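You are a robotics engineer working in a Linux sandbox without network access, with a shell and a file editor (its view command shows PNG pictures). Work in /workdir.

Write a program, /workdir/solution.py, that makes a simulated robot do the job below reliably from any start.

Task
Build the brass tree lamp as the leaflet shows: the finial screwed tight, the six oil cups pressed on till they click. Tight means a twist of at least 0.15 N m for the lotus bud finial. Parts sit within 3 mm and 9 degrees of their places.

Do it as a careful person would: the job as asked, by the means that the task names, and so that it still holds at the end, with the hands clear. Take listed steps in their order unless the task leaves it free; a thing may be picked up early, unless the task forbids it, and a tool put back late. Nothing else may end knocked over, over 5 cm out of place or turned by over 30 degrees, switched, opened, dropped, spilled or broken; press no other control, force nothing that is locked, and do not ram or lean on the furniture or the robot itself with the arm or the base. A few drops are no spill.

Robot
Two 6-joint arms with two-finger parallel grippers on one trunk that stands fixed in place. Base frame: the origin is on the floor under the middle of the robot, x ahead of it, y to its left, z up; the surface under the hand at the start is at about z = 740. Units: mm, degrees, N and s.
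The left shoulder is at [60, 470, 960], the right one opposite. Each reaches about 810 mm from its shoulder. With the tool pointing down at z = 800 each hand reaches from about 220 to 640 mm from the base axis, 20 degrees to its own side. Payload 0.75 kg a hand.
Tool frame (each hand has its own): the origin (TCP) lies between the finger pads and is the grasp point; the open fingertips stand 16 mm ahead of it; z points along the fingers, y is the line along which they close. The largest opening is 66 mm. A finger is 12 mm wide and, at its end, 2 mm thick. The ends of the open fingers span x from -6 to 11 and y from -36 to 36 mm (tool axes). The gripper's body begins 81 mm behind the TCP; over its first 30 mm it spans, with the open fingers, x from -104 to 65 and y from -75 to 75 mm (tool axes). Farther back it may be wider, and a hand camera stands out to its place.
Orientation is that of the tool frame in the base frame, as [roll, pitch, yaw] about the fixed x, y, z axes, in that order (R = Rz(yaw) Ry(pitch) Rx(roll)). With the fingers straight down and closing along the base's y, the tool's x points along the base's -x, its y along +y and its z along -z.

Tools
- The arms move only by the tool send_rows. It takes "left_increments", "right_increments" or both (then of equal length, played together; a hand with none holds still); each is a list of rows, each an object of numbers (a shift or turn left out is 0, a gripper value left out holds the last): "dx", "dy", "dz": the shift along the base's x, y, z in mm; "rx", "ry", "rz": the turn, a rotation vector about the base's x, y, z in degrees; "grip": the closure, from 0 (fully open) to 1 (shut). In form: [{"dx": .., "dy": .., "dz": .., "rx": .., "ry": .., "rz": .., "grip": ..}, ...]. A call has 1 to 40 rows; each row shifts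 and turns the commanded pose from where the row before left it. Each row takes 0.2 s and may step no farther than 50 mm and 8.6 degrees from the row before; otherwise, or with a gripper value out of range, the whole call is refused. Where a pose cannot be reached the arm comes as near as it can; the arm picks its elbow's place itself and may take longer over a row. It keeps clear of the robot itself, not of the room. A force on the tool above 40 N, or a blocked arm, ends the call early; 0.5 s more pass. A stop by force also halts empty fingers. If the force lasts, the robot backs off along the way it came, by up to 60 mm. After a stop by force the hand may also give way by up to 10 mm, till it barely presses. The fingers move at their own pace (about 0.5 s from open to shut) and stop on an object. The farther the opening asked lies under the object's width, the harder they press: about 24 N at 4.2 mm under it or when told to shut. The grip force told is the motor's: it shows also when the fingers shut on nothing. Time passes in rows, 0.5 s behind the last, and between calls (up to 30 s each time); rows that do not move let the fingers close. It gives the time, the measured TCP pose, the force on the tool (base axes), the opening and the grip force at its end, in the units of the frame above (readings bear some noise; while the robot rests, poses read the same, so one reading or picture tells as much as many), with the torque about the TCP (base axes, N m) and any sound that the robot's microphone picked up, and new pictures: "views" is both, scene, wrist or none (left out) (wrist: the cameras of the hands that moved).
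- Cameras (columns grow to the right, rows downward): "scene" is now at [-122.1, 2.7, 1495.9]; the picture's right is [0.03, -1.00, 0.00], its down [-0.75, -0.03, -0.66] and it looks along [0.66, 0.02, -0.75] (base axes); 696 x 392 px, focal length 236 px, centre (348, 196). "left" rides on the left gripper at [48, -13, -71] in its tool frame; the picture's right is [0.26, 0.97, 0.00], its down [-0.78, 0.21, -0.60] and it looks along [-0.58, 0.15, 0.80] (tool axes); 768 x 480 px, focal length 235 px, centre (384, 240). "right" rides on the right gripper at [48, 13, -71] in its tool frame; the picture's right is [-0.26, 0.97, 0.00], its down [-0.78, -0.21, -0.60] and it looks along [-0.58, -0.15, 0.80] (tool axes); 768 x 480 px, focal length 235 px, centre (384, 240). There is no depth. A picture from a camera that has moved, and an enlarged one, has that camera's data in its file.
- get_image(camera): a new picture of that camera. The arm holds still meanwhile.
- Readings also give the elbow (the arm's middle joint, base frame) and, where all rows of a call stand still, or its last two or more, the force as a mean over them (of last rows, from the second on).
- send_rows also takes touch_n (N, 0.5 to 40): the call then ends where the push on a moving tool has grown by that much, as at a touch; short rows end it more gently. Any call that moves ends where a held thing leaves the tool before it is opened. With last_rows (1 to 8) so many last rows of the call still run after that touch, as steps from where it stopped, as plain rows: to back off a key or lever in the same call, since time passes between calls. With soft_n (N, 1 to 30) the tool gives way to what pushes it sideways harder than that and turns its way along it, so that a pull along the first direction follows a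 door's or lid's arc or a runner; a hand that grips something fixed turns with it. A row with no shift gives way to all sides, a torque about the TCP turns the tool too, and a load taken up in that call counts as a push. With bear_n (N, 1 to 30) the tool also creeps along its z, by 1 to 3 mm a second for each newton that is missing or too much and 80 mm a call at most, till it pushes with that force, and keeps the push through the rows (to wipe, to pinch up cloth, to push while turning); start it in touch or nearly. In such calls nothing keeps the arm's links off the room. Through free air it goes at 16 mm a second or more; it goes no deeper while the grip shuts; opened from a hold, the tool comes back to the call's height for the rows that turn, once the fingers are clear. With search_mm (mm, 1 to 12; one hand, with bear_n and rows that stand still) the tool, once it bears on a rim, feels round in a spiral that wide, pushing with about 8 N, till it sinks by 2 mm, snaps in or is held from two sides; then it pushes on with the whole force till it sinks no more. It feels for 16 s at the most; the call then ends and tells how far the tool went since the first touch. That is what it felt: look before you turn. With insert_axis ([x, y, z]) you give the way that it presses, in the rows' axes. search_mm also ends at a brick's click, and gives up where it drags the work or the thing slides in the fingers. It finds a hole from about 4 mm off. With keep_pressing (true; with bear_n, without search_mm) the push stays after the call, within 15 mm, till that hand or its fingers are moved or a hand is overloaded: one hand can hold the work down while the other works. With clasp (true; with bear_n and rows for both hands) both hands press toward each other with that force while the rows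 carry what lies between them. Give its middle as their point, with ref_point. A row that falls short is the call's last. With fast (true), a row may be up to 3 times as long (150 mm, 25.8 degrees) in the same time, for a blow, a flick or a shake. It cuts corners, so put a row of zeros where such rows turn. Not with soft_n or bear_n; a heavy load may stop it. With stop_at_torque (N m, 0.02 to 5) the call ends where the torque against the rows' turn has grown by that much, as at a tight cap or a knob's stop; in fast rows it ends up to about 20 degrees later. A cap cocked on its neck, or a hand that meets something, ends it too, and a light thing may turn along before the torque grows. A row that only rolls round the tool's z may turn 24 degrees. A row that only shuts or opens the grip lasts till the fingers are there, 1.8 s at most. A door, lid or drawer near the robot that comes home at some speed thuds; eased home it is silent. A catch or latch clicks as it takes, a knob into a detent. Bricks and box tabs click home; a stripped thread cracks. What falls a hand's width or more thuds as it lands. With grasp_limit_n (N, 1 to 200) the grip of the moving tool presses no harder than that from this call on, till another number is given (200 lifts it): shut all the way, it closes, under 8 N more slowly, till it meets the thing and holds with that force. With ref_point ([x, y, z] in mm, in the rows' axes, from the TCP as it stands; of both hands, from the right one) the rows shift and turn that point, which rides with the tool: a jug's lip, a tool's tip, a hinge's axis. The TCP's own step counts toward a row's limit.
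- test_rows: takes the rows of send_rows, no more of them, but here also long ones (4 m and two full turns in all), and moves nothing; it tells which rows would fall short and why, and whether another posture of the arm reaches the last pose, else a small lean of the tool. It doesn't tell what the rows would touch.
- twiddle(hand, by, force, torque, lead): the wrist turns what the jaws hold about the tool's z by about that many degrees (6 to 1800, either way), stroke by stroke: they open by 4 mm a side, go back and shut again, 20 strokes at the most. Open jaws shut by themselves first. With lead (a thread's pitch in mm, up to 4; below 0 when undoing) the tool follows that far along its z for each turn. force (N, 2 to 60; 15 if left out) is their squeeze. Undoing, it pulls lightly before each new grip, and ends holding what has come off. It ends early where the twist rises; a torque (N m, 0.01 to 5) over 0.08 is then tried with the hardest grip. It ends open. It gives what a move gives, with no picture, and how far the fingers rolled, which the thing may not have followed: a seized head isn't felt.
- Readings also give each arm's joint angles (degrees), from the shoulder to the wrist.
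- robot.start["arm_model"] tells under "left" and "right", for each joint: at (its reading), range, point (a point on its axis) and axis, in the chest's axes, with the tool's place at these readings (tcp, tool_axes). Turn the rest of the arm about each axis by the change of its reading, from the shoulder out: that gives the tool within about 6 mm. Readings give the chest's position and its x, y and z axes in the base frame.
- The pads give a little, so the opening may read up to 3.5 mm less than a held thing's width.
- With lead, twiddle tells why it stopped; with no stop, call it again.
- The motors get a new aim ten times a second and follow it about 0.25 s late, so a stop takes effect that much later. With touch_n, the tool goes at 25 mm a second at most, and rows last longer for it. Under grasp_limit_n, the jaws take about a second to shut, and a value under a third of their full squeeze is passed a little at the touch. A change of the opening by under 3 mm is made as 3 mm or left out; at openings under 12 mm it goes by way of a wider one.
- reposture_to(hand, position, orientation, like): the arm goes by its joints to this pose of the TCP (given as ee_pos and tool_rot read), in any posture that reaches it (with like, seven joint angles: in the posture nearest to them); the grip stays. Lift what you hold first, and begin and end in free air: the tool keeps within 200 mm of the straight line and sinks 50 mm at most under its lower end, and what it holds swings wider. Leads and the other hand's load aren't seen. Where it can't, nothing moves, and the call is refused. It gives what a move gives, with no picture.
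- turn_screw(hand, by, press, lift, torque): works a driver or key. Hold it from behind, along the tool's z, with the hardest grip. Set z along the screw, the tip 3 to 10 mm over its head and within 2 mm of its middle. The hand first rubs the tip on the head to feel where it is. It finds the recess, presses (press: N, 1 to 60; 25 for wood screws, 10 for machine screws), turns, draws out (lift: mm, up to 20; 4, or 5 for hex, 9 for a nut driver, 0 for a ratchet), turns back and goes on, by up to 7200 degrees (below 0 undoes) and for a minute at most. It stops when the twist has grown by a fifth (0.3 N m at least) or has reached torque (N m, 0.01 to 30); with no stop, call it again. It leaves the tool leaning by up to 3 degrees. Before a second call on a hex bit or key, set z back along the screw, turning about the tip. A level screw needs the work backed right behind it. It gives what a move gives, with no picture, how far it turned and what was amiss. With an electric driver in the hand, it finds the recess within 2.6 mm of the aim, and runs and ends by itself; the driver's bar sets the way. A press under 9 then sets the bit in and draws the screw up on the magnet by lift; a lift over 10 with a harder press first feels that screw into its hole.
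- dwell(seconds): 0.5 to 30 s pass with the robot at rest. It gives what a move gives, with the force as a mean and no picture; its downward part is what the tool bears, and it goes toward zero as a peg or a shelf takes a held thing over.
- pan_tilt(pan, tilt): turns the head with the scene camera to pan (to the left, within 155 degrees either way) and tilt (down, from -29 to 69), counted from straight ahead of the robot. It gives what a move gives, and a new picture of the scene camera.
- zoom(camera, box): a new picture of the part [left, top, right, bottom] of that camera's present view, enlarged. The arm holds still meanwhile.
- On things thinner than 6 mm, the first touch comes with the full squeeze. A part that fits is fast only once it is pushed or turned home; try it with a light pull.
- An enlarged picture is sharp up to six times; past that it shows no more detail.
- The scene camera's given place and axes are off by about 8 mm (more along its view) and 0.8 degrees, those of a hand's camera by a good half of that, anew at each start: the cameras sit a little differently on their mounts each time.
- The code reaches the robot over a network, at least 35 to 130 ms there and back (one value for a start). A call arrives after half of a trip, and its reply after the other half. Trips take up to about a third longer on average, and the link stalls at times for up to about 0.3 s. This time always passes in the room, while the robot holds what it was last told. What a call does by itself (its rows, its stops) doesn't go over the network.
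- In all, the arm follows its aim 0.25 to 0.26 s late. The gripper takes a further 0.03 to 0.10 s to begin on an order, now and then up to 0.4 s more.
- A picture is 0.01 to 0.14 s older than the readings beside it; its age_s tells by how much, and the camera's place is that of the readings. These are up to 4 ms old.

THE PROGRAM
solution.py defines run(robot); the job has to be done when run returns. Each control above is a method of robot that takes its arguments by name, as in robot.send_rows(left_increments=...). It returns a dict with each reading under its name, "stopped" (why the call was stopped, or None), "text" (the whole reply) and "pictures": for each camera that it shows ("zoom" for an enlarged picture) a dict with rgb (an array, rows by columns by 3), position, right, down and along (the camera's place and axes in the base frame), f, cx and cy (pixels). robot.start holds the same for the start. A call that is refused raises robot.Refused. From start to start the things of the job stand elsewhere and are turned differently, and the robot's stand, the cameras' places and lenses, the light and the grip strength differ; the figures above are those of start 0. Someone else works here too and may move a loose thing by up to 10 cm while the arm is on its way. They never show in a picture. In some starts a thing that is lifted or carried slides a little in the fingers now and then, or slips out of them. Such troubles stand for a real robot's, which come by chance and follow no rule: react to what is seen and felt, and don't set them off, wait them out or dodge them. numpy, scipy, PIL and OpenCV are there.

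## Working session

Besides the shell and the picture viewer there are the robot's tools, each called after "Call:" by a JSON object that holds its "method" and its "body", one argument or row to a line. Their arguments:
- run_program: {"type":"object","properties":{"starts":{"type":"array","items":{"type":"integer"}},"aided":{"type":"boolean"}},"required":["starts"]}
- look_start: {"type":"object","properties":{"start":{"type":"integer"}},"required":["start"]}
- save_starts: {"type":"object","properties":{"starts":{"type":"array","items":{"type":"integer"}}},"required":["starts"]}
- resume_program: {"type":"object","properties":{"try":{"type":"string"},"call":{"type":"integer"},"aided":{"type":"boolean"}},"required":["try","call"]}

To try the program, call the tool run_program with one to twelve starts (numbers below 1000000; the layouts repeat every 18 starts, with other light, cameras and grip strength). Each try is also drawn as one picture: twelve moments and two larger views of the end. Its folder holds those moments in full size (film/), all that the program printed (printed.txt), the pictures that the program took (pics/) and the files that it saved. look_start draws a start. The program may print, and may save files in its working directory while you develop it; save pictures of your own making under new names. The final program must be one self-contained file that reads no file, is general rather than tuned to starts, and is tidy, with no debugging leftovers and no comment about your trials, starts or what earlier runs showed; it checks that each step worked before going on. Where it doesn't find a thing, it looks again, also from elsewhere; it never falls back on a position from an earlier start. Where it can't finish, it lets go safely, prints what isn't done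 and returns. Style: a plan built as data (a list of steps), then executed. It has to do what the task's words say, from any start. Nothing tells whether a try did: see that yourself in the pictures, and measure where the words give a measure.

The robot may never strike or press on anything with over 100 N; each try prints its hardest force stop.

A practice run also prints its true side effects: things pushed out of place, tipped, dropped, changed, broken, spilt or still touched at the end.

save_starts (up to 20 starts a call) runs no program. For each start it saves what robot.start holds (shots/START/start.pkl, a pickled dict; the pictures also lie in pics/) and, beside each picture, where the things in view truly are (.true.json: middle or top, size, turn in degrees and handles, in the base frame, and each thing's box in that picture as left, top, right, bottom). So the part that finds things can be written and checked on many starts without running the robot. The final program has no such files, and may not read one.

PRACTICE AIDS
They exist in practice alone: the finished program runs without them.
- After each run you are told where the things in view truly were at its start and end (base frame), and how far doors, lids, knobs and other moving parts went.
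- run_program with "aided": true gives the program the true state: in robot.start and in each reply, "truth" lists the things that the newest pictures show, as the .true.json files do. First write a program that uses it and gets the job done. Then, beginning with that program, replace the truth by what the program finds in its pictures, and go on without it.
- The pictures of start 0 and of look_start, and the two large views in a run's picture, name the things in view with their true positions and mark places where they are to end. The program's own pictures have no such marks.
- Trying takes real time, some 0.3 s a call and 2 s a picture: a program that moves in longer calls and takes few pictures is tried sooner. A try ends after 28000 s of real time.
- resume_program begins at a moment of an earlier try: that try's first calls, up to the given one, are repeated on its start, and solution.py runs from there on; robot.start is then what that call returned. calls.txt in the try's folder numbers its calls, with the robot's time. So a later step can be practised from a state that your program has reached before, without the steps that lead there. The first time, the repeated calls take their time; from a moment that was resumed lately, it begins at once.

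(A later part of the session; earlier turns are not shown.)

```bash
cd /workdir; cat src/k_assembly.py src/l_plan.py
```

```text
# ---------------------------------------------------------------- putting parts on the lamp

def plan_seating(shop, hand, seat):
    """The best way to seat the part as the hand now holds it."""
    space, load = shop.space(hand, shop.things()), shop.loads[hand]
    option = min(seat_option(space, seat, frame @ inverse(load.frame)) for frame in seat.frames())
    if option.cost == np.inf:
        raise Trouble(f"the {seat.kind} can't be seated as it is held")
    return option


def load_doubt(shop, hand):
    """The pads keep a part centred and square; it may have slid and pivoted between them."""
    return doubt([2.0, 0.7, 2.0], [0.5, 2.5, 0.5], shop.rig.tool(hand)[:3, :3])


def find_load(shop, hand, views):
    """Looks for the held part as it was taken, and else where it may have slid or pivoted to."""
    tool, held = shop.rig.tool(hand), shop.held(hand)

    def fitted(pivot, sunk):
        frame = shifted(turned(held.frame, tool[:3, 1] * pivot, apply(tool, PAD)), -Z * sunk)
        return Fit([(Thing(held.kind, frame), load_doubt(shop, hand))], views, shop.things(), (4, 2.5, 1.5, 1),
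                   least=BACKED)

    fit = fitted(0, 0)
    if DEBUG: print('   find',held.kind,round(fit.support,2),fit.sought,fit.values[:6].round(1))
    if fit.support < 0.45:
        best = max(starmap(fitted, product((0, -10, 10, -22, 22), (-4, 0, 4, 8))), key=lambda fit: fit.support)
        if DEBUG: print('   refind',round(best.support,2),(best.thing.middle-held.middle).round(1),round(best.thing.tilt-held.tilt))
        fit = best if best.support > fit.support + 0.1 else fit
    shop.loads[hand] = Thing(held.kind, inverse(tool) @ fit.thing.frame)
    if fit.support < 0.25 or fit.thing.tilt > 9:
        raise Trouble(f"the {held.kind} has shifted in the fingers")
    return fit.thing


def sight_load_on_rod(shop, hand):
    """Measures how the held part stands to the rod."""
    held, depth = shop.held(hand), 60 if shop.lamp.bare_from < ROD_SHOULDER - 20 else 115
    views = shop.close_ups(np.array([held.middle, apply(shop.lamp.frame, Z * (ROD_TOP - depth))]),
                           min(held.shape.radius, 70) + 5)
    if DEBUG: [snap(shop.rig,f'{shop.rig.robot._n}_{v.camera}',v,things=[(held.kind,held.frame)]) for v in views]
    held = find_load(shop, hand, views)
    fit = shop.fit_lamp(views, (4, 2.5, 1.5, 1.0), shop.rod_marks(views, hiding=[held]), [(held, load_doubt(shop, hand))])
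    if DEBUG: print('   load',held.kind,round(fit.support,2),np.sqrt(np.diag(fit.covariance))[:12].round(1))
    shop.loads[hand] = Thing(held.kind, inverse(shop.rig.tool(hand)) @ fit.thing.frame)


def lower(shop, hand, tool, step):
    """Brings the held part down the rod to a pose of the tool, swaying and turning it where it catches."""
    rig, kind = shop.rig, shop.loads[hand].kind
    lag = rig.slide(hand, tool, step, touching=True, rest=2)[2]
    for size in (1.0, 1.7):
        if lag > 6:
            if DEBUG: print('   wiggle',kind,size,lag)
            low, centre = shifted(tool, Z * max(lag - 8, 0)), shop.held(hand).middle
            sways = [shifted(turned(low, size * (heading(-phase) + 4 * Z * heading(phase / 2)[1]), centre),
                             1.5 * size * heading(phase)) for phase in range(0, 721, 45)]
            rig.move({hand: [shop.posture(hand, sway) for sway in sways]}, touching=True)
            lag = rig.slide(hand, tool, step, touching=True, rest=2)[2]
    if lag > 6:
        raise Trouble(f"the {kind} sticks on the rod")


def thread(shop, step):
    """Fetches a part and lowers it down the rod."""
    rig, height = shop.rig, step.place[2]
    seat = Seat(step.kind, shop.lamp.frame @ pose(step.place, turn(Z * step.yaw)),
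                ROD_TOP - height, max(ROD_SHOULDER - 25 - height, 0))
    hand = fetch(shop, seat)
    option = plan_seating(shop, hand, seat)
    place = inverse(shop.lamp.frame) @ option.tool @ shop.loads[hand].frame

    def tool_at(height):
        return shifted(shop.lamp.frame @ place @ inverse(shop.loads[hand].frame), Z * height)

    shop.go(hand, shop.posture(hand, tool_at(seat.rise + HOVER)))
    for height in (HOVER - 4, 3):
        rig.settle(hand, tool_at(seat.rise + height), 1.5 if height > 3 else 0.7)
        check_grip(shop, hand)
        sight_load_on_rod(shop, hand)
    rig.settle(hand, tool_at(seat.rise + 1), 0.7)
    last = option.above + 1 if step.kind != "finial" else -2
    heights = [seat.rise - down for down in (10, 20, 29, *range(55, 200, 35)) if seat.rise - down > last + 4]
    for height in heights + [last]:
        lower(shop, hand, tool_at(height), 4.0 if height > seat.rise - 35 else 9.0)
    rig.grip(hand, GRIPS[seat.kind].opening)
    shop.loads[hand] = None
    rig.slide(hand, withdrawn(rig.tool(hand)))
    shop.go_home(hand)


def fit_in_place(shop, part, views):
    """Fits a part of the lamp by itself, to tell whether it is there and how high it sits."""
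    others = shop.loose + [shop.lamp.placed(other_part) for other_part in shop.lamp.parts if other_part is not part]
    guess = (shop.lamp.placed(part), doubt([1, 1, 3], [1, 1, 3 if part.kind != "top bowl" else 30]))
    fit = Fit([guess], views, others, (4, 2.5, 1.5, 1), least=BACKED)
    if DEBUG: print('   placed',part.kind,round(fit.support,2),fit.sought,fit.values[:6].round(1));[snap(shop.rig,f'{shop.rig.robot._n}_{v.camera}',v,things=[(part.kind,guess[0].frame)],check=1) for v in views]
    return fit


def is_on_rod(shop, step):
    """Whether the part's outline is seen in its place, and the rod's is not."""
    lamp, part, height = shop.lamp, step.part(), step.place[2]
    before = list(lamp.parts)
    lamp.parts += [part] * (step.kind not in PEG_REACH)  # it would hide some of the lamp
    try:
        views = shop.check_lamp()
    finally:
        lamp.parts = before
    support = fit_in_place(shop, part, views).support
    bare = bareness(lamp.frame, height + 2, height + (24 if step.kind == "bead" else 15), views)
    if DEBUG: print('   bare',round(bare,2),'score',round(support-bare/10,2))
    if support - bare / 10 < 0.24:
        return False
    lamp.parts.append(part)
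    if lamp.arms():
        shop.fit_arms(views)
    return True


# ---------------------------------------------------------------- steadying the lamp

STEADY_OPENING, STEADY_PUSH = 30, 14


def fingertips_at(point, azimuth, lean):
    """The tool's pose with the lowest corners of the fingertips at a point."""
    axes = tool_axes(azimuth, lean)
    return pose(point - axes @ [np.clip(4 + lean / 2, -1, 9), 0, 16], axes)


def drawn_back(tool, distance):
    return shifted(tool, -distance * tool[:3, 2])


def plan_steadying(shop, hand, busy):
    """A way to rest two fingertips on the foot, clear of the postures that the other arm is busy in."""
    things = [thing for thing in shop.things() if thing.kind != "foot"]
    space = Space(shop.rig.arms[hand].chain, hand,
                  things + [body for q in busy for body in shop.rig.bodies(other(hand), q)], shop.furniture)
    tools = [fingertips_at(shop.lamp.frame[:3, 3] - 53.5 * heading(azimuth) + Z * 9, azimuth, lean)
             for azimuth in range(0, 360, 5) for lean in (48, 52, 56)]
    return min(Option(space.strain([drawn_back(tool, far) for far in (0, 20, 45)], STEADY_OPENING), hand, tool, 0)
               for tool in tools)


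@contextmanager
def steadied(shop, option):
    """Meanwhile one hand presses the foot down on the mat, so that the lamp neither tips nor turns."""
    rig, hand, tool = shop.rig, option.hand, option.tool
    if option.cost == np.inf:
        yield
        return
    rig.grip(hand, STEADY_OPENING)
    shop.go(hand, shop.posture(hand, drawn_back(tool, 45)))
    rig.settle(hand, drawn_back(tool, 20), 2.0)
    rig.settle(hand, drawn_back(tool, 6))
    rig.slide(hand, shifted(tool, -2 * Z), 2.0, touching=True)
    rig.move({hand: [rig.joints(hand)]}, push=STEADY_PUSH, rest=2)
    if DEBUG: print('  steady',hand,shop.posture(hand,tool),(rig.tool(hand)-tool)[:3,3])
    try:
        yield
    finally:
        rig.move({hand: [rig.joints(hand)]}, touching=True)
        rig.slide(hand, drawn_back(tool, 45), 8.0)


# ---------------------------------------------------------------- screwing the finial on

STROKE_STEP, PITCH = 7.5, 1.0
LIGHT_GRIP, FULL_GRIP = 10, 200
TIGHT, TIGHT_ENOUGH = 0.2, 0.15  # N m: the twist that two strokes are to reach, and the least that will do


def plan_strokes(space, frame):
    """Cost and tool poses of the best stroke in which the fingers swing clockwise round the finial."""
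    opening, count, candidates = GRIPS["finial"].opening, round(360 / STROKE_STEP), []
    for lean in (40, 50, 60):
        tools = [spun(frame, -STROKE_STEP * step) @ hold("finial", lean) for step in range(count)]
        costs = [space.strain([tool], opening) for tool in tools]
        candidates += [(max((costs * 2)[first:first + size]) + (14 - size) / 3, (tools * 2)[first:first + size])
                       for first in range(count) for size in (14, 11, 8)]
    return next((candidate for candidate in sorted(candidates, key=lambda candidate: candidate[0])
                 if candidate[0] == np.inf or space.strain(candidate[1], opening) < np.inf))


def stroke(shop, hand, tools, height, squeeze):
    """Swings the fingers round the finial and back; returns the torque (N m) read at the end of the swing.

    squeeze: with how many newtons they hold it on the way; with none, the torque is the joints' own friction."""
    rig, grip = shop.rig, GRIPS["finial"]
    rig.settle(hand, shifted(tools[0], Z * height), 1.0, 3)
    if squeeze and abs(rig.grip(hand, 0, grasp_limit_n=squeeze) - grip.width) > 3:
        raise Trouble("the finial is not properly in the fingers")
    reply = rig.play({hand: [shop.posture(hand, shifted(tool, Z * (height - 1.5))) for tool in tools[1:]]},
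                     touching=True, rest=2)
    if DEBUG: fin(rig,extra=(round(height,1),squeeze,reply[hand+'_gripper_force'],reply[hand+'_ft_torque'][2],(rig.tool(hand)-tools[-1])[:3,3].round(1),reply.get('heard'),reply['stopped'] and reply['stopped'][:60]))
    rig.grip(hand, grip.opening, grasp_limit_n=FULL_GRIP)
    reached = np.argmin([length(turn_between(rig.tool(hand), tool)) for tool in tools])
    rig.move({hand: [shop.posture(hand, shifted(tool, Z * height)) for tool in tools[reached::-1]]})
    return reply[hand + "_ft_torque"][2]


def tighten(shop, step):
    """Runs the finial down with a light grip, then turns it with the full grip till the twist is there."""
    rig, finial = shop.rig, shop.lamp.part("finial")
    spaces, plans = shop.spaces([thing for thing in shop.things() if thing.kind != "finial"]), []
    for hand in HANDS:
        cost, tools = plan_strokes(spaces[hand], shop.lamp.frame @ pose(step.place))
        if cost < np.inf:
            busy = [shop.posture(hand, tool) for tool in (tools[0], tools[len(tools) // 2], tools[-1])]
            steadying = plan_steadying(shop, other(hand), busy)
            plans.append((cost + min(steadying.cost, 30) / 3, hand, tools, steadying))
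    if not plans:
        raise Trouble("neither hand can swing round the finial")
    _, hand, tools, steadying = min(plans, key=lambda plan: plan[0])
    height, advance = finial.frame[2, 3] - step.place[2], 0.93 * PITCH * STROKE_STEP * (len(tools) - 1) / 360
    if DEBUG: print('  tighten',[(p[0],p[1],len(p[2]),p[3].cost) for p in plans],height)
    with steadied(shop, steadying):
        rig.grip(hand, GRIPS["finial"].opening)
        shop.go(hand, shop.posture(hand, withdrawn(shifted(tools[0], Z * height))))
        while height > 0:
            stroke(shop, hand, tools, height, LIGHT_GRIP)
            height -= advance
            finial.frame = pose(step.place + Z * max(height, 0))
        friction, twists = np.mean([stroke(shop, hand, tools, 0, None) for _ in range(2)]), [0, 0]
        while len(twists) < 14 and sorted(twists)[-2] < TIGHT:
            twists.append(stroke(shop, hand, tools, 0, FULL_GRIP) - friction)
        shop.lamp.twist = max(shop.lamp.twist, sorted(twists)[-2])
        if DEBUG: print('  twists',round(friction,2),np.round(twists[2:],2))
        rig.slide(hand, withdrawn(tools[0]))
    shop.go_homes()


def is_tight(shop, step):
    """Whether the twist was felt, and the finial is seen to be all the way down."""
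    finial = shop.lamp.part("finial")
    fit = fit_in_place(shop, finial, shop.check_lamp())
    finial.frame = shifted(finial.frame, Z * fit.values[2])
    return shop.lamp.twist >= TIGHT_ENOUGH and fit.support > 0.3 and finial.frame[2, 3] < step.place[2] + 2


# ---------------------------------------------------------------- pressing the cups on

PEG_HEIGHT = 9.0
FLAT_LEAN, FINGER_EDGE = 80, np.array([12, 0, -6])  # the lean at which the fingers' edges lie level; a point of them


def sight_load_on_peg(shop, hand, peg):
    """Measures how the held cup stands to its peg."""
    held = shop.held(hand)
    views = shop.close_ups(np.array([held.middle, peg.middle]), 24)
    if DEBUG: [snap(shop.rig,f'{shop.rig.robot._n}_{v.camera}',v,things=[('peg',peg.frame),('cup',held.frame)]) for v in views]
    held = find_load(shop, hand, views)
    others = [thing for thing in shop.things() if thing.shape.distances(apply(inverse(thing.frame), [peg.middle])).min() > 6]
    fit = Fit([(peg, doubt([3, 3, 1], [0.01] * 3)), (held, load_doubt(shop, hand))], views, others, (4, 2.5, 1.5, 1, 1), least=BACKED)
    if DEBUG: print('  sight',[v.camera for v in views],fit.found.round(),fit.sought,fit.values[:12].round(1),np.sqrt(np.diag(fit.covariance))[:12].round(1))
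    peg.frame = fit.things[0].frame
    shop.loads[hand] = Thing(held.kind, inverse(shop.rig.tool(hand)) @ fit.thing.frame)


def set_on_peg(shop, step):
    """Fetches a cup and sets it on its peg."""
    rig, peg = shop.rig, shop.lamp.placed(shop.lamp.peg(step.place))
    seat = Seat("cup", peg.frame, PEG_HEIGHT, 0)
    hand = fetch(shop, seat)
    rig.heard = ""
    option = plan_seating(shop, hand, seat)
    axes = (option.tool @ shop.loads[hand].frame)[:3, :3]

    def tool_at(height):
        return pose(peg.frame[:3, 3] + Z * height, axes) @ inverse(shop.loads[hand].frame)

    shop.go(hand, shop.posture(hand, tool_at(seat.rise + HOVER)))
    for height in (HOVER - 4, 4):
        rig.settle(hand, tool_at(seat.rise + height), 1.5 if height > 4 else 0.7)
        check_grip(shop, hand)
        sight_load_on_peg(shop, hand, peg)
    rig.settle(hand, tool_at(seat.rise + 1.5), 0.7)
    for height in (6, 2, -1, -4):
        stands = height + rig.slide(hand, tool_at(height), 1.5, touching=True, rest=2)[2]
        if DEBUG: cupt(rig,peg.middle,(height,(shop.held(hand).frame-peg.frame)[:3,3].round(1)))
        if stands < 3:
            break
    else:
        raise Trouble("the cup does not go on its peg")
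    rig.grip(hand, GRIPS["cup"].opening)
    shop.loads[hand] = None
    rig.slide(hand, withdrawn(rig.tool(hand)))


def is_on_peg(shop, step):
    cup = Thing("cup", shop.lamp.peg(step.place).frame)
    fit = fit_in_place(shop, cup, shop.close_ups(shop.lamp.placed(cup).middle[None], 34))
    if fit.support < 0.4:
        recover(shop)
        shop.check_lamp()
        return False
    shop.lamp.parts.append(cup)
    return True


def plan_pressing(spaces, cup):
    """The best way to lay the edge of the shut fingers level across the rim of a cup."""
    rim = apply(cup.frame, Z * cup.shape.height)
    tools = [pose(rim - axes @ FINGER_EDGE, axes)
             for axes in (tool_axes(azimuth, FLAT_LEAN) for azimuth in range(0, 360, 3))]
    return min(Option(spaces[hand].strain([tool, shifted(tool, Z * 12)], 0), hand, tool, 0)
               for hand in HANDS for tool in tools)


def press_home(shop, step):
    """Presses a cup down by its rim, ever harder and rocking it through the upright, till it clicks."""
    rig, cup = shop.rig, shop.lamp.placed(shop.lamp.parts[-1])
    if "snap" in rig.heard:
        return shop.go_homes()
    things = [thing for thing in shop.things() if length(thing.middle - cup.middle) > 1]
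    cost, hand, tool, _ = plan_pressing(shop.spaces(things, SLACK), cup)
    if cost == np.inf:
        raise Trouble("no hand can get at the cup's rim")
    if DEBUG: print('  press',hand,cost,angle(-tool[:3,2],Z),shop.posture(hand,tool))
    shop.go_home(other(hand))
    rig.grip(hand, 0)
    shop.go(hand, shop.posture(hand, shifted(tool, Z * 12)))
    rig.settle(hand, shifted(tool, Z * 6), 1.5)
    rig.slide(hand, shifted(tool, -Z), 2.0, touching=True)
    for push, rock in ((12, 0), (20, 0), (26, 0), (26, 4), (26, -4), (34, 0), (34, 4), (34, -4)):
        rocked = turned(tool, tool[:3, 1] * rock, apply(tool, FINGER_EDGE))
        reply = rig.play({hand: rig.line(hand, rocked)}, push=push, rest=3)
        if DEBUG: cupt(rig,cup.middle,(push,rock,(rig.tool(hand)-rocked)[:3,3].round(1),turn_between(rocked,rig.tool(hand)).round(1),reply[hand+'_force'],rig.heard,reply['stopped']))
        if "snap" in rig.heard or reply["stopped"] or rig.tool(hand)[2, 3] < tool[2, 3] - 8:
            break
    rig.move({hand: [rig.joints(hand)]}, touching=True)
    rig.slide(hand, shifted(tool, Z * 14), 6.0)
    shop.go_home(hand)


def has_clicked(shop, step):
    """Whether the click was heard, and the cup is seen to be in its place."""
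    fit = fit_in_place(shop, shop.lamp.parts[-1], shop.check_lamp())
    return "snap" in shop.rig.heard and fit.support > 0.3


# ---------------------------------------------------------------- getting ready

def set_up(shop, step):
    shop.set_up()


def is_found(shop, step):
    """Whether the lamp's foot and rod are made out from close by."""
    if shop.lamp:
        shop.sight_lamp(45)
        shop.lamp.first_frame = shop.lamp.frame
    return bool(shop.lamp)


def foreseen(frame, until):
    """The lamp as it will stand when a step of the plan begins."""
    lamp = Lamp(frame)
    lamp.parts += [step.part() for step in PLAN[:PLAN.index(until)] if step.skill in (THREAD, SET_ON_PEG)]
    return lamp


def trouble_with_cups(shop, frame):
    """How awkward the cups will be to press if the lamp stands at a pose."""
    return sum(min(plan_pressing(shop.spaces(lamp.things()), lamp.placed(step.part())).cost, 20)
               for step in PLAN if step.skill is SET_ON_PEG for lamp in [foreseen(frame, step)])


def twist_rod(shop, by):
    """Turns the foot by its rod, taking some of its weight meanwhile."""
    rig, frame, opening = shop.rig, shop.lamp.frame, GRIPS["rod"].opening
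    spaces, options = shop.spaces([thing for thing in shop.things() if thing.kind != "rod"]), []
    for hand, lean, face in product(HANDS, (25, 40, 55, 70), range(0, 360, 90)):
        tools = [spun(frame, face + part) @ hold("rod", lean) for part in np.linspace(0, by + 3 * np.sign(by), 8)]
        cost = spaces[hand].strain([withdrawn(tools[0]), tools[0], tools[-1], withdrawn(tools[-1])], opening)
        options.append(Option(cost, hand, tools, 0))
    cost, hand, tools, _ = min(options)
    if cost == np.inf:
        return
    shop.go(hand, shop.posture(hand, withdrawn(tools[0])))
    shop.sight_lamp(0)
    if length((shop.lamp.frame - frame)[:3, 3]) > 4:
        raise Trouble("the foot is not where it was")
    rig.settle(hand, tools[0])
    if abs(rig.grip(hand, 0) - GRIPS["rod"].width) > 4:
        raise Trouble("the rod is not properly in the fingers")
    rig.move({hand: [shop.posture(hand, shifted(tool, Z * 1.5)) for tool in tools]}, push=-4, rest=2)
    if DEBUG: print('   twisted',by,(rig.tool(hand)-tools[-1])[:3,3],turn_between(tools[-1],rig.tool(hand)),rig.arms[hand].width)
    rig.slide(hand, tools[-1], touching=True)
    rig.grip(hand, opening)
    shop.lamp.frame = spun(frame, by / 2)
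    rig.slide(hand, withdrawn(tools[-1]))
    shop.go_home(hand)


def turn_foot(shop, step):
    """Turns the foot a little, if a cup's place would else be hard to reach behind the lamp."""
    first = shop.lamp.first_frame
    goal = min((0, 12, -12, 22, -22), key=lambda by: trouble_with_cups(shop, spun(first, by)) + abs(by) / 12)
    if DEBUG: print('  turn',goal)
    for _ in range(3):
        rest = goal - turn_between(first, shop.lamp.frame)[2]
        if abs(rest) > 5:
            twist_rod(shop, rest)
            shop.sight_lamp(25)


def stands_free(shop, step):
    """Whether the foot is seen to stand there; the job is tried however far it has followed."""
    return bool(shop.check_lamp())


def in_the_way(shop):
    """The loose parts that could not be taken once the lamp has grown, each with what will then be round it."""
    for thing in shop.loose:
        step = [step for step in PLAN if step.kind == thing.kind and step.skill in (THREAD, SET_ON_PEG)][-1]
        lamp = foreseen(shop.lamp.frame, step)
        later = [other_thing for other_thing in shop.loose if other_thing.kind not in (part.kind for part in lamp.parts)]
        things = lamp.things() + [other_thing for other_thing in later if other_thing is not thing]
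        if not table_options(shop.spaces(things), thing, all_grasps(thing.kind)):
            yield thing, lamp


def way_out(shop, thing, lamp):
    others = shop.things(but=thing)
    return relay(shop, others + lamp.things(), thing, thing.shape.rests[1][0] if thing.tilt > 45 else 0,
                 any_options(shop.spaces(others), thing), easy_grasps(thing.kind))


def make_room(shop, step):
    """Moves loose parts out from where the lamp's arms will be over them."""
    for thing, lamp in list(in_the_way(shop)):
        plan = thing in shop.loose and way_out(shop, thing, lamp)
        for _ in range(3):
            if plan is None and thing.kind in PEG_REACH and drag(shop, thing):
                thing = shop.look_for(thing.kind)[0]
                plan = way_out(shop, thing, lamp)
        if DEBUG: print('  room',thing.kind,thing.middle.round(),plan and plan.via.middle.round())
        if plan:
            take(shop, thing, plan.take)
            put_down(shop, plan.take.hand, [plan.via])
            shop.go_home(plan.take.hand)


def survey_table(shop, step):
    """Whether all that was moved lies where it will be in reach."""
    shop.refresh()
    return not shop.mishap


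# ---------------------------------------------------------------- after a mishap

def disengage(shop, hand):
    """Gets a hand out into free air, with its part if it still holds that."""
    rig, tool = shop.rig, shop.rig.tool(hand)
    if shop.loads[hand] and not holds(shop, hand):
        shop.loads[hand] = None
    if shop.loads[hand]:
        place = apply(inverse(shop.lamp.frame), shop.held(hand).frame[:3, 3])
        rise = ROD_TOP + 2 * HOVER - place[2] if length(place[:2]) < 15 else 25 if tool[2, 3] < MAT + 260 else 0
        rig.slide(hand, shifted(tool, Z * max(rise, 0)), 6.0, touching=True)
        return
    space = shop.space(hand, shop.things())
    if space.gap(rig.joints(hand), rig.arms[hand].width) < 16:
        width = rig.grip(hand, min(rig.arms[hand].width + 16, OPEN), grasp_limit_n=FULL_GRIP)
        ways = (withdrawn(tool), backed(tool, 45), drawn_back(tool, 45), shifted(tool, Z * 45))
        free = [way for way in ways if space.strain(between(tool, way, 3), width, least=2) < np.inf]
        rig.slide(hand, max(free, key=lambda way: space.gap(shop.posture(hand, way), width), default=ways[1]), 8.0)


def recover(shop):
    """Frees both hands, leaves what they hold on the mat and takes them home."""
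    for _ in range(3):
        try:
            for hand in HANDS:
                disengage(shop, hand)
            for hand in sorted(HANDS, key=lambda hand: bool(shop.loads[hand])):
                if shop.loads[hand]:
                    kind = shop.loads[hand].kind
                    rests = [0] + [SHAPES[kind].rests[1][0]] * (kind in ROLLING)
                    put_down(shop, hand, (place for rest in rests
                                          for place in islice(free_places(shop, kind, rest, shop.things(), [hand]), 150)))
                shop.go_home(hand)
            return
        except Trouble as trouble:
            print("While clearing up:", trouble)


# ---------------------------------------------------------------- the plan

Skill = namedtuple("Skill", "words act check")
FIND = Skill("find the {} and the parts", set_up, is_found)
TURN_FOOT = Skill("turn the {} within reach", turn_foot, stands_free)
MAKE_ROOM = Skill("make room round the {}", make_room, survey_table)
THREAD = Skill("put the {} on the rod", thread, is_on_rod)
TIGHTEN = Skill("screw the {} tight", tighten, is_tight)
SET_ON_PEG = Skill("set a {} on its peg", set_on_peg, is_on_peg)
PRESS_HOME = Skill("press the {} till it clicks", press_home, has_clicked)


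class Step(namedtuple("Step", "skill kind place yaw", defaults=((0, 0, 0), 0))):
    """place: of the part's underside in the lamp's frame, whose x points about to the robot's left."""

    def part(self):
        return Thing(self.kind, pose(self.place, turn(Z * self.yaw)))

    def __str__(self):
        return f"{self.skill.words.format(self.kind)} at {self.place}"


CUP_PLACES = ((0, -79.5, 134), (55.5, 0, 176), (-55.5, 0, 176), (0, 79.5, 134), (103.5, 0, 92), (-103.5, 0, 92))
PLAN = [
    Step(FIND, "foot"),
    Step(TURN_FOOT, "foot"),
    Step(THREAD, "drip plate", (0, 0, 32)),
    Step(MAKE_ROOM, "foot"),
    Step(THREAD, "bead", (0, 0, 50)),
    Step(THREAD, "long arm", (0, 0, 76)),
    Step(THREAD, "bead", (0, 0, 92)),
    Step(THREAD, "middle arm", (0, 0, 118), yaw=90),
    Step(THREAD, "bead", (0, 0, 134)),
    Step(THREAD, "short arm", (0, 0, 160)),
    Step(THREAD, "bead", (0, 0, 176)),
    Step(THREAD, "top bowl", (0, 0, 202)),
    Step(THREAD, "finial", (0, 0, 224)),
    Step(TIGHTEN, "finial", (0, 0, 218)),
    *(Step(skill, "cup", place) for place in CUP_PLACES for skill in (SET_ON_PEG, PRESS_HOME)),
]
ATTEMPTS = 6


def carry_out(shop, step):
    """Tries a step till its check bears it out; returns whether it did."""
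    for _ in range(ATTEMPTS):
        shop.mishap = False
        for action in (step.skill.act, step.skill.check):
            try:
                if action(shop, step):
                    return True
            except Trouble as trouble:
                print(f"Trouble ({step}): {trouble}")
                if DEBUG: traceback.print_exc(limit=-3,file=_log)
                shop.mishap = True
                recover(shop)
    return False


def run(robot):
    shop = Workshop(robot)
    for index, step in enumerate(PLAN):
        if not carry_out(shop, step):
            recover(shop)
            print("Not done:", "; ".join(map(str, PLAN[index:])))
            return
    print("The lamp is built.")
```

Call:
{"method": "run_program", "body": {
  "starts": [41,46,53,30,31,32,33,36,37]
}}

```text
start 41: the program ran to its end; ended at 1583 s after 1108 calls; force stops 0; side effects: none; picture: runs/037_start41/film.png
truly, at the start (base frame, mm): tree lamp foot middle [529.0, 3.0, 864.0], turned -111.0 degrees; brass drip plate middle [590.0, -155.0, 758.0], turned -90.0 degrees; brass spacer bead middle [579.0, 367.0, 762.0], turned 76.0 degrees; long cross arm middle [510.0, 145.0, 761.0], turned 0.0 degrees; brass spacer bead middle [454.0, 306.0, 762.0], turned -139.0 degrees; middle cross arm middle [525.0, 215.0, 761.0], turned 0.0 degrees; brass spacer bead middle [497.0, 360.0, 762.0], turned -101.0 degrees; short cross arm middle [605.0, 294.0, 761.0], turned 179.0 degrees; brass spacer bead middle [349.0, 269.0, 762.0], turned 77.0 degrees; brass top bowl middle [584.0, -285.0, 757.0], turned 18.0 degrees; lotus bud finial middle [584.0, -368.0, 762.0], turned -72.0 degrees; brass oil cup middle [416.0, -393.0, 755.0], turned 0.0 degrees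; brass oil cup middle [466.0, -262.0, 762.0], turned 42.0 degrees; brass oil cup middle [473.0, -402.0, 754.0], turned -101.0 degrees; brass oil cup middle [468.0, -189.0, 762.0], turned -30.0 degrees; brass oil cup middle [389.0, -17.0, 762.0], turned -154.0 degrees
truly, at the end (base frame, mm): tree lamp foot middle [535.0, 2.0, 864.0], turned -113.0 degrees; brass drip plate middle [536.0, 2.0, 790.0], turned -71.0 degrees; brass spacer bead middle [534.0, 2.0, 938.0], turned 140.0 degrees; long cross arm middle [534.0, 2.0, 837.0], turned 68.0 degrees; brass spacer bead middle [534.0, 2.0, 812.0], turned -27.0 degrees; middle cross arm middle [534.0, 2.0, 879.0], turned -23.0 degrees; brass spacer bead middle [534.0, 2.0, 896.0], turned 149.0 degrees; short cross arm middle [534.0, 2.0, 921.0], turned 66.0 degrees; brass spacer bead middle [534.0, 2.0, 854.0], turned 131.0 degrees; brass top bowl middle [534.0, 1.0, 959.0], turned 88.0 degrees; lotus bud finial middle [535.0, 2.0, 990.0], turned -169.0 degrees; brass oil cup middle [495.0, -94.0, 854.0], turned 125.0 degrees; brass oil cup middle [461.0, 34.0, 896.0], turned 97.0 degrees; brass oil cup middle [574.0, 98.0, 854.0], turned -17.0 degrees; brass oil cup middle [608.0, -30.0, 896.0], turned 77.0 degrees; brass oil cup middle [557.0, 53.0, 938.0], turned 115.0 degrees
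END

start 46: the program ran to its end; ended at 565 s after 460 calls; force stops 0; side effects: none; picture: runs/037_start46/film.png
truly, at the start (base frame, mm): tree lamp foot middle [473.0, -44.0, 864.0], turned 149.0 degrees; brass drip plate middle [590.0, -205.0, 758.0], turned -90.0 degrees; brass spacer bead middle [369.0, 83.0, 762.0], turned 2.0 degrees; long cross arm middle [363.0, 378.0, 756.0], turned 77.0 degrees; brass spacer bead middle [512.0, 352.0, 762.0], turned 92.0 degrees; middle cross arm middle [525.0, 165.0, 761.0], turned 0.0 degrees; brass spacer bead middle [634.0, 280.0, 762.0], turned 127.0 degrees; short cross arm middle [560.0, 235.0, 761.0], turned 0.0 degrees; brass spacer bead middle [563.0, 287.0, 762.0], turned 51.0 degrees; brass top bowl middle [636.0, -408.0, 757.0], turned 119.0 degrees; lotus bud finial middle [471.0, -449.0, 753.0], turned 81.0 degrees; brass oil cup middle [470.0, -165.0, 762.0], turned -90.0 degrees; brass oil cup middle [404.0, -397.0, 762.0], turned 142.0 degrees; brass oil cup middle [480.0, -400.0, 762.0], turned -179.0 degrees; brass oil cup middle [365.0, -310.0, 762.0], turned -13.0 degrees; brass oil cup middle [434.0, -232.0, 762.0], turned -18.0 degrees
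truly, at the end (base frame, mm): tree lamp foot middle [474.0, -44.0, 864.0], turned 149.0 degrees; brass drip plate middle [474.0, -45.0, 790.0], turned -56.0 degrees; brass spacer bead middle [474.0, -44.0, 812.0], turned 20.0 degrees; long cross arm middle [474.0, -44.0, 837.0], turned 63.0 degrees; brass spacer bead middle [512.0, 352.0, 762.0], turned 92.0 degrees; middle cross arm middle [474.0, -44.0, 879.0], turned -28.0 degrees; brass spacer bead middle [474.0, -44.0, 896.0], turned 36.0 degrees; short cross arm middle [321.0, 161.0, 754.0], turned -136.0 degrees; brass spacer bead middle [474.0, -44.0, 854.0], turned 91.0 degrees; brass top bowl middle [636.0, -408.0, 757.0], turned 119.0 degrees; lotus bud finial middle [471.0, -449.0, 753.0], turned 81.0 degrees; brass oil cup middle [470.0, -165.0, 762.0], turned -90.0 degrees; brass oil cup middle [404.0, -397.0, 762.0], turned 142.0 degrees; brass oil cup middle [480.0, -400.0, 762.0], turned -179.0 degrees; brass oil cup middle [365.0, -310.0, 762.0], turned -13.0 degrees; brass oil cup middle [434.0, -232.0, 762.0], turned -18.0 degrees
GAVE UP 9 put the short arm on the rod at (0, 0, 160)

start 53: the program ran to its end; ended at 1451 s after 1057 calls; force stops 0; side effects: none; picture: runs/037_start53/film.png
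truly, at the start (base frame, mm): tree lamp foot middle [530.0, -35.0, 864.0], turned -90.0 degrees; brass drip plate middle [589.0, -230.0, 758.0], turned 174.0 degrees; brass spacer bead middle [574.0, 292.0, 762.0], turned -87.0 degrees; long cross arm middle [453.0, 90.0, 761.0], turned 167.0 degrees; brass spacer bead middle [463.0, 221.0, 762.0], turned -34.0 degrees; middle cross arm middle [525.0, 165.0, 761.0], turned 0.0 degrees; brass spacer bead middle [343.0, 380.0, 753.0], turned 113.0 degrees; short cross arm middle [644.0, -44.0, 761.0], turned -92.0 degrees; brass spacer bead middle [397.0, 348.0, 762.0], turned 9.0 degrees; brass top bowl middle [589.0, -396.0, 757.0], turned 180.0 degrees; lotus bud finial middle [424.0, -305.0, 762.0], turned 42.0 degrees; brass oil cup middle [421.0, -1.0, 762.0], turned -139.0 degrees; brass oil cup middle [368.0, -239.0, 762.0], turned 37.0 degrees; brass oil cup middle [377.0, -108.0, 762.0], turned 4.0 degrees; brass oil cup middle [436.0, -144.0, 762.0], turned -156.0 degrees; brass oil cup middle [463.0, -383.0, 762.0], turned -14.0 degrees
truly, at the end (base frame, mm): tree lamp foot middle [529.0, -58.0, 864.0], turned -143.0 degrees; brass drip plate middle [530.0, -57.0, 790.0], turned -92.0 degrees; brass spacer bead middle [530.0, -58.0, 854.0], turned -113.0 degrees; long cross arm middle [529.0, -58.0, 837.0], turned -142.0 degrees; brass spacer bead middle [529.0, -58.0, 812.0], turned -30.0 degrees; middle cross arm middle [529.0, -58.0, 879.0], turned -54.0 degrees; brass spacer bead middle [530.0, -59.0, 938.0], turned -156.0 degrees; short cross arm middle [529.0, -58.0, 921.0], turned -139.0 degrees; brass spacer bead middle [529.0, -58.0, 896.0], turned -30.0 degrees; brass top bowl middle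 [530.0, -58.0, 959.0], turned -137.0 degrees; lotus bud finial middle [529.0, -58.0, 989.0], turned 116.0 degrees; brass oil cup middle [422.0, -2.0, 762.0], turned -139.0 degrees; brass oil cup middle [369.0, -240.0, 762.0], turned 37.0 degrees; brass oil cup middle [378.0, -109.0, 762.0], turned 4.0 degrees; brass oil cup middle [576.0, -123.0, 896.0], turned -173.0 degrees; brass oil cup middle [464.0, -384.0, 762.0], turned -14.0 degrees
GAVE UP 16 set a cup on its peg at (55.5, 0, 176)

start 30: the program ran to its end; ended at 1665 s after 1147 calls; force stops 0; side effects: none; picture: runs/037_start30/film.png
truly, at the start (base frame, mm): tree lamp foot middle [484.0, -72.0, 864.0], turned 94.0 degrees; brass drip plate middle [537.0, -236.0, 758.0], turned 95.0 degrees; brass spacer bead middle [371.0, -79.0, 762.0], turned -107.0 degrees; long cross arm middle [455.0, 84.0, 761.0], turned 0.0 degrees; brass spacer bead middle [335.0, 20.0, 762.0], turned 21.0 degrees; middle cross arm middle [470.0, 154.0, 761.0], turned 0.0 degrees; brass spacer bead middle [338.0, 380.0, 753.0], turned -169.0 degrees; short cross arm middle [518.0, 196.0, 761.0], turned -1.0 degrees; brass spacer bead middle [303.0, 167.0, 762.0], turned 170.0 degrees; brass top bowl middle [475.0, -350.0, 757.0], turned -179.0 degrees; lotus bud finial middle [497.0, -420.0, 762.0], turned -147.0 degrees; brass oil cup middle [429.0, -179.0, 762.0], turned -109.0 degrees; brass oil cup middle [324.0, -376.0, 762.0], turned 171.0 degrees; brass oil cup middle [385.0, -458.0, 755.0], turned 162.0 degrees; brass oil cup middle [303.0, -203.0, 762.0], turned 22.0 degrees; brass oil cup middle [361.0, -261.0, 762.0], turned -8.0 degrees
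truly, at the end (base frame, mm): tree lamp foot middle [488.0, -75.0, 864.0], turned 77.0 degrees; brass drip plate middle [487.0, -74.0, 790.0], turned -44.0 degrees; brass spacer bead middle [488.0, -74.0, 812.0], turned -97.0 degrees; long cross arm middle [488.0, -75.0, 837.0], turned -103.0 degrees; brass spacer bead middle [488.0, -75.0, 854.0], turned -87.0 degrees; middle cross arm middle [488.0, -74.0, 879.0], turned -13.0 degrees; brass spacer bead middle [489.0, -74.0, 938.0], turned -149.0 degrees; short cross arm middle [488.0, -75.0, 921.0], turned -103.0 degrees; brass spacer bead middle [488.0, -75.0, 896.0], turned 145.0 degrees; brass top bowl middle [488.0, -74.0, 959.0], turned -123.0 degrees; lotus bud finial middle [488.0, -75.0, 990.0], turned 58.0 degrees; brass oil cup middle [565.0, -93.0, 896.0], turned 13.0 degrees; brass oil cup middle [510.0, 27.0, 854.0], turned -110.0 degrees; brass oil cup middle [465.0, -176.0, 854.0], turned -59.0 degrees; brass oil cup middle [500.0, -20.0, 938.0], turned -166.0 degrees; brass oil cup middle [475.0, -129.0, 938.0], turned 29.0 degrees
END

start 31: the program ran to its end; ended at 637 s after 510 calls; force stops 0; side effects: lamp bowl is still touched; picture: runs/037_start31/film.png
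truly, at the start (base frame, mm): tree lamp foot middle [462.0, 89.0, 864.0], turned -90.0 degrees; brass drip plate middle [523.0, -81.0, 758.0], turned -90.0 degrees; brass spacer bead middle [361.0, 202.0, 762.0], turned 76.0 degrees; long cross arm middle [408.0, 467.0, 761.0], turned 155.0 degrees; brass spacer bead middle [308.0, 303.0, 762.0], turned 69.0 degrees; middle cross arm middle [456.0, 289.0, 761.0], turned 0.0 degrees; brass spacer bead middle [420.0, 226.0, 762.0], turned -31.0 degrees; short cross arm middle [529.0, 348.0, 761.0], turned 16.0 degrees; brass spacer bead middle [300.0, 229.0, 762.0], turned 83.0 degrees; brass top bowl middle [557.0, -295.0, 757.0], turned 175.0 degrees; lotus bud finial middle [386.0, -27.0, 762.0], turned -41.0 degrees; brass oil cup middle [356.0, -258.0, 762.0], turned -128.0 degrees; brass oil cup middle [295.0, 49.0, 762.0], turned -65.0 degrees; brass oil cup middle [452.0, -336.0, 754.0], turned -110.0 degrees; brass oil cup middle [349.0, 148.0, 762.0], turned -10.0 degrees; brass oil cup middle [329.0, -162.0, 762.0], turned -179.0 degrees
truly, at the end (base frame, mm): tree lamp foot middle [462.0, 89.0, 864.0], turned -90.0 degrees; brass drip plate middle [462.0, 88.0, 790.0], turned -93.0 degrees; brass spacer bead middle [462.0, 89.0, 854.0], turned 169.0 degrees; long cross arm middle [462.0, 89.0, 837.0], turned -89.0 degrees; brass spacer bead middle [462.0, 88.0, 938.0], turned 171.0 degrees; middle cross arm middle [462.0, 88.0, 879.0], turned 0.0 degrees; short cross arm middle [462.0, 88.0, 921.0], turned -90.0 degrees; brass spacer bead middle [462.0, 89.0, 896.0], turned 141.0 degrees; brass top bowl middle [293.0, -481.0, 1067.0], turned 69.0 degrees; lotus bud finial middle [384.0, -30.0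, 762.0], turned -131.0 degrees; brass oil cup middle [356.0, -258.0, 762.0], turned -128.0 degrees; brass oil cup middle [295.0, 49.0, 762.0], turned -65.0 degrees; brass oil cup middle [452.0, -336.0, 754.0], turned -110.0 degrees; brass oil cup middle [349.0, 148.0, 762.0], turned -10.0 degrees; brass oil cup middle [329.0, -162.0, 762.0], turned -179.0 degrees; brass oil cup middle [290.0, 114.0, 762.0], turned 32.0 degrees
CRASH 11

start 32: the program ran to its end; ended at 1622 s after 1094 calls; force stops 0; side effects: none; picture: runs/037_start32/film.png
truly, at the start (base frame, mm): tree lamp foot middle [479.0, -160.0, 864.0], turned -89.0 degrees; brass drip plate middle [558.0, -290.0, 758.0], turned 0.0 degrees; brass spacer bead middle [351.0, -171.0, 762.0], turned -107.0 degrees; long cross arm middle [457.0, -30.0, 761.0], turned 1.0 degrees; brass spacer bead middle [318.0, 155.0, 762.0], turned 20.0 degrees; middle cross arm middle [470.0, 40.0, 761.0], turned 1.0 degrees; brass spacer bead middle [407.0, 219.0, 762.0], turned 22.0 degrees; short cross arm middle [588.0, 114.0, 761.0], turned -172.0 degrees; brass spacer bead middle [295.0, 25.0, 762.0], turned 1.0 degrees; brass top bowl middle [429.0, -378.0, 757.0], turned -27.0 degrees; lotus bud finial middle [531.0, -544.0, 762.0], turned -169.0 degrees; brass oil cup middle [302.0, -78.0, 762.0], turned -179.0 degrees; brass oil cup middle [314.0, -515.0, 762.0], turned -42.0 degrees; brass oil cup middle [325.0, -385.0, 762.0], turned 24.0 degrees; brass oil cup middle [454.0, -292.0, 762.0], turned 49.0 degrees; brass oil cup middle [343.0, -231.0, 762.0], turned -110.0 degrees
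truly, at the end (base frame, mm): tree lamp foot middle [477.0, -164.0, 864.0], turned -97.0 degrees; brass drip plate middle [477.0, -164.0, 790.0], turned -26.0 degrees; brass spacer bead middle [477.0, -164.0, 812.0], turned -78.0 degrees; long cross arm middle [477.0, -163.0, 837.0], turned 83.0 degrees; brass spacer bead middle [477.0, -164.0, 896.0], turned 9.0 degrees; middle cross arm middle [477.0, -164.0, 879.0], turned 173.0 degrees; brass spacer bead middle [477.0, -164.0, 938.0], turned -70.0 degrees; short cross arm middle [477.0, -164.0, 921.0], turned 82.0 degrees; brass spacer bead middle [477.0, -163.0, 854.0], turned -54.0 degrees; brass top bowl middle [477.0, -164.0, 959.0], turned -16.0 degrees; lotus bud finial middle [477.0, -164.0, 990.0], turned 63.0 degrees; brass oil cup middle [484.0, -108.0, 938.0], turned -143.0 degrees; brass oil cup middle [464.0, -267.0, 854.0], turned -43.0 degrees; brass oil cup middle [398.0, -154.0, 896.0], turned 117.0 degrees; brass oil cup middle [556.0, -174.0, 896.0], turned 43.0 degrees; brass oil cup middle [469.0, -219.0, 938.0], turned -32.0 degrees
END

start 33: the program ran to its end; ended at 1840 s after 1346 calls; force stops 0; side effects: none; picture: runs/037_start33/film.png
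truly, at the start (base frame, mm): tree lamp foot middle [527.0, 1.0, 864.0], turned -90.0 degrees; brass drip plate middle [588.0, -169.0, 758.0], turned -90.0 degrees; brass spacer bead middle [425.0, 58.0, 762.0], turned 29.0 degrees; long cross arm middle [364.0, 105.0, 761.0], turned -88.0 degrees; brass spacer bead middle [430.0, 128.0, 762.0], turned -129.0 degrees; middle cross arm middle [520.0, 201.0, 761.0], turned 0.0 degrees; brass spacer bead middle [503.0, 315.0, 762.0], turned 13.0 degrees; short cross arm middle [555.0, 271.0, 761.0], turned 0.0 degrees; brass spacer bead middle [483.0, 144.0, 762.0], turned 23.0 degrees; brass top bowl middle [625.0, -299.0, 757.0], turned 167.0 degrees; lotus bud finial middle [339.0, -112.0, 762.0], turned -172.0 degrees; brass oil cup middle [456.0, -388.0, 762.0], turned -80.0 degrees; brass oil cup middle [447.0, -255.0, 762.0], turned -144.0 degrees; brass oil cup middle [523.0, -316.0, 762.0], turned 134.0 degrees; brass oil cup middle [432.0, -141.0, 762.0], turned 87.0 degrees; brass oil cup middle [369.0, -208.0, 762.0], turned 20.0 degrees
truly, at the end (base frame, mm): tree lamp foot middle [535.0, 3.0, 864.0], turned -70.0 degrees; brass drip plate middle [535.0, 2.0, 790.0], turned -71.0 degrees; brass spacer bead middle [535.0, 2.0, 812.0], turned 37.0 degrees; long cross arm middle [535.0, 3.0, 837.0], turned -72.0 degrees; brass spacer bead middle [535.0, 2.0, 896.0], turned -80.0 degrees; middle cross arm middle [535.0, 3.0, 879.0], turned -161.0 degrees; brass spacer bead middle [535.0, 2.0, 938.0], turned -115.0 degrees; short cross arm middle [535.0, 3.0, 921.0], turned -72.0 degrees; brass spacer bead middle [534.0, 3.0, 854.0], turned 56.0 degrees; brass top bowl middle [535.0, 3.0, 959.0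], turned 138.0 degrees; lotus bud finial middle [535.0, 3.0, 990.0], turned 179.0 degrees; brass oil cup middle [567.0, -96.0, 854.0], turned -113.0 degrees; brass oil cup middle [552.0, -51.0, 938.0], turned 12.0 degrees; brass oil cup middle [459.0, -23.0, 896.0], turned 139.0 degrees; brass oil cup middle [611.0, 28.0, 896.0], turned 136.0 degrees; brass oil cup middle [518.0, 56.0, 938.0], turned 73.0 degrees
END

start 36: the program ran to its end; ended at 481 s after 384 calls; force stops 0; side effects: none; picture: runs/037_start36/film.png
truly, at the start (base frame, mm): tree lamp foot middle [464.0, 141.0, 864.0], turned -93.0 degrees; brass drip plate middle [521.0, -56.0, 758.0], turned 78.0 degrees; brass spacer bead middle [475.0, 387.0, 762.0], turned -157.0 degrees; long cross arm middle [449.0, 272.0, 761.0], turned -3.0 degrees; brass spacer bead middle [463.0, 483.0, 762.0], turned -156.0 degrees; middle cross arm middle [338.0, 516.0, 761.0], turned -97.0 degrees; brass spacer bead middle [313.0, 326.0, 762.0], turned 22.0 degrees; short cross arm middle [558.0, 111.0, 761.0], turned 91.0 degrees; brass spacer bead middle [410.0, 472.0, 762.0], turned 175.0 degrees; brass top bowl middle [570.0, -226.0, 757.0], turned 15.0 degrees; lotus bud finial middle [401.0, -8.0, 762.0], turned 142.0 degrees; brass oil cup middle [375.0, -297.0, 754.0], turned 161.0 degrees; brass oil cup middle [334.0, 122.0, 762.0], turned 103.0 degrees; brass oil cup middle [289.0, -144.0, 762.0], turned 63.0 degrees; brass oil cup middle [288.0, -14.0, 762.0], turned -164.0 degrees; brass oil cup middle [562.0, -302.0, 754.0], turned -87.0 degrees
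truly, at the end (base frame, mm): tree lamp foot middle [464.0, 141.0, 864.0], turned -93.0 degrees; brass drip plate middle [464.0, 141.0, 790.0], turned 16.0 degrees; brass spacer bead middle [465.0, 141.0, 854.0], turned 156.0 degrees; long cross arm middle [464.0, 141.0, 837.0], turned -93.0 degrees; brass spacer bead middle [463.0, 483.0, 762.0], turned -156.0 degrees; middle cross arm middle [464.0, 141.0, 879.0], turned -3.0 degrees; brass spacer bead middle [464.0, 141.0, 812.0], turned 49.0 degrees; short cross arm middle [558.0, 111.0, 761.0], turned 91.0 degrees; brass spacer bead middle [464.0, 141.0, 896.0], turned -140.0 degrees; brass top bowl middle [570.0, -226.0, 757.0], turned 15.0 degrees; lotus bud finial middle [402.0, -6.0, 762.0], turned 53.0 degrees; brass oil cup middle [375.0, -297.0, 754.0], turned 161.0 degrees; brass oil cup middle [335.0, 122.0, 762.0], turned 103.0 degrees; brass oil cup middle [289.0, -144.0, 762.0], turned 63.0 degrees; brass oil cup middle [288.0, -14.0, 762.0], turned -164.0 degrees; brass oil cup middle [562.0, -302.0, 754.0], turned -87.0 degrees
GAVE UP 9 put the short arm on the rod at (0, 0, 160)

start 37: the program ran to its end; ended at 616 s after 473 calls; force stops 0; side effects: none; picture: runs/037_start37/film.png
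truly, at the start (base frame, mm): tree lamp foot middle [518.0, 42.0, 864.0], turned -91.0 degrees; brass drip plate middle [574.0, -129.0, 758.0], turned -91.0 degrees; brass spacer bead middle [622.0, 380.0, 762.0], turned 164.0 degrees; long cross arm middle [500.0, 173.0, 761.0], turned -1.0 degrees; brass spacer bead middle [345.0, 118.0, 762.0], turned -172.0 degrees; middle cross arm middle [517.0, 242.0, 761.0], turned -1.0 degrees; brass spacer bead middle [470.0, 424.0, 762.0], turned -157.0 degrees; short cross arm middle [553.0, 311.0, 761.0], turned -1.0 degrees; brass spacer bead middle [377.0, 479.0, 753.0], turned 72.0 degrees; brass top bowl middle [393.0, -331.0, 757.0], turned -101.0 degrees; lotus bud finial middle [328.0, -134.0, 762.0], turned 69.0 degrees; brass oil cup middle [592.0, -338.0, 762.0], turned -172.0 degrees; brass oil cup middle [383.0, 19.0, 762.0], turned 147.0 degrees; brass oil cup middle [533.0, -263.0, 762.0], turned 156.0 degrees; brass oil cup middle [456.0, -232.0, 762.0], turned 151.0 degrees; brass oil cup middle [448.0, -88.0, 762.0], turned 73.0 degrees
truly, at the end (base frame, mm): tree lamp foot middle [517.0, 44.0, 864.0], turned -67.0 degrees; brass drip plate middle [517.0, 44.0, 790.0], turned -130.0 degrees; brass spacer bead middle [517.0, 44.0, 854.0], turned -158.0 degrees; long cross arm middle [516.0, 44.0, 837.0], turned -67.0 degrees; brass spacer bead middle [516.0, 44.0, 812.0], turned -62.0 degrees; middle cross arm middle [517.0, 44.0, 879.0], turned 24.0 degrees; brass spacer bead middle [517.0, 44.0, 896.0], turned -99.0 degrees; short cross arm middle [516.0, 44.0, 921.0], turned -66.0 degrees; brass spacer bead middle [517.0, 44.0, 938.0], turned -178.0 degrees; brass top bowl middle [393.0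, -331.0, 757.0], turned -101.0 degrees; lotus bud finial middle [331.0, -135.0, 762.0], turned -20.0 degrees; brass oil cup middle [592.0, -338.0, 762.0], turned -172.0 degrees; brass oil cup middle [383.0, 19.0, 762.0], turned 147.0 degrees; brass oil cup middle [533.0, -263.0, 762.0], turned 156.0 degrees; brass oil cup middle [456.0, -232.0, 762.0], turned 151.0 degrees; brass oil cup middle [448.0, -88.0, 762.0], turned 73.0 degrees
CRASH 11
```

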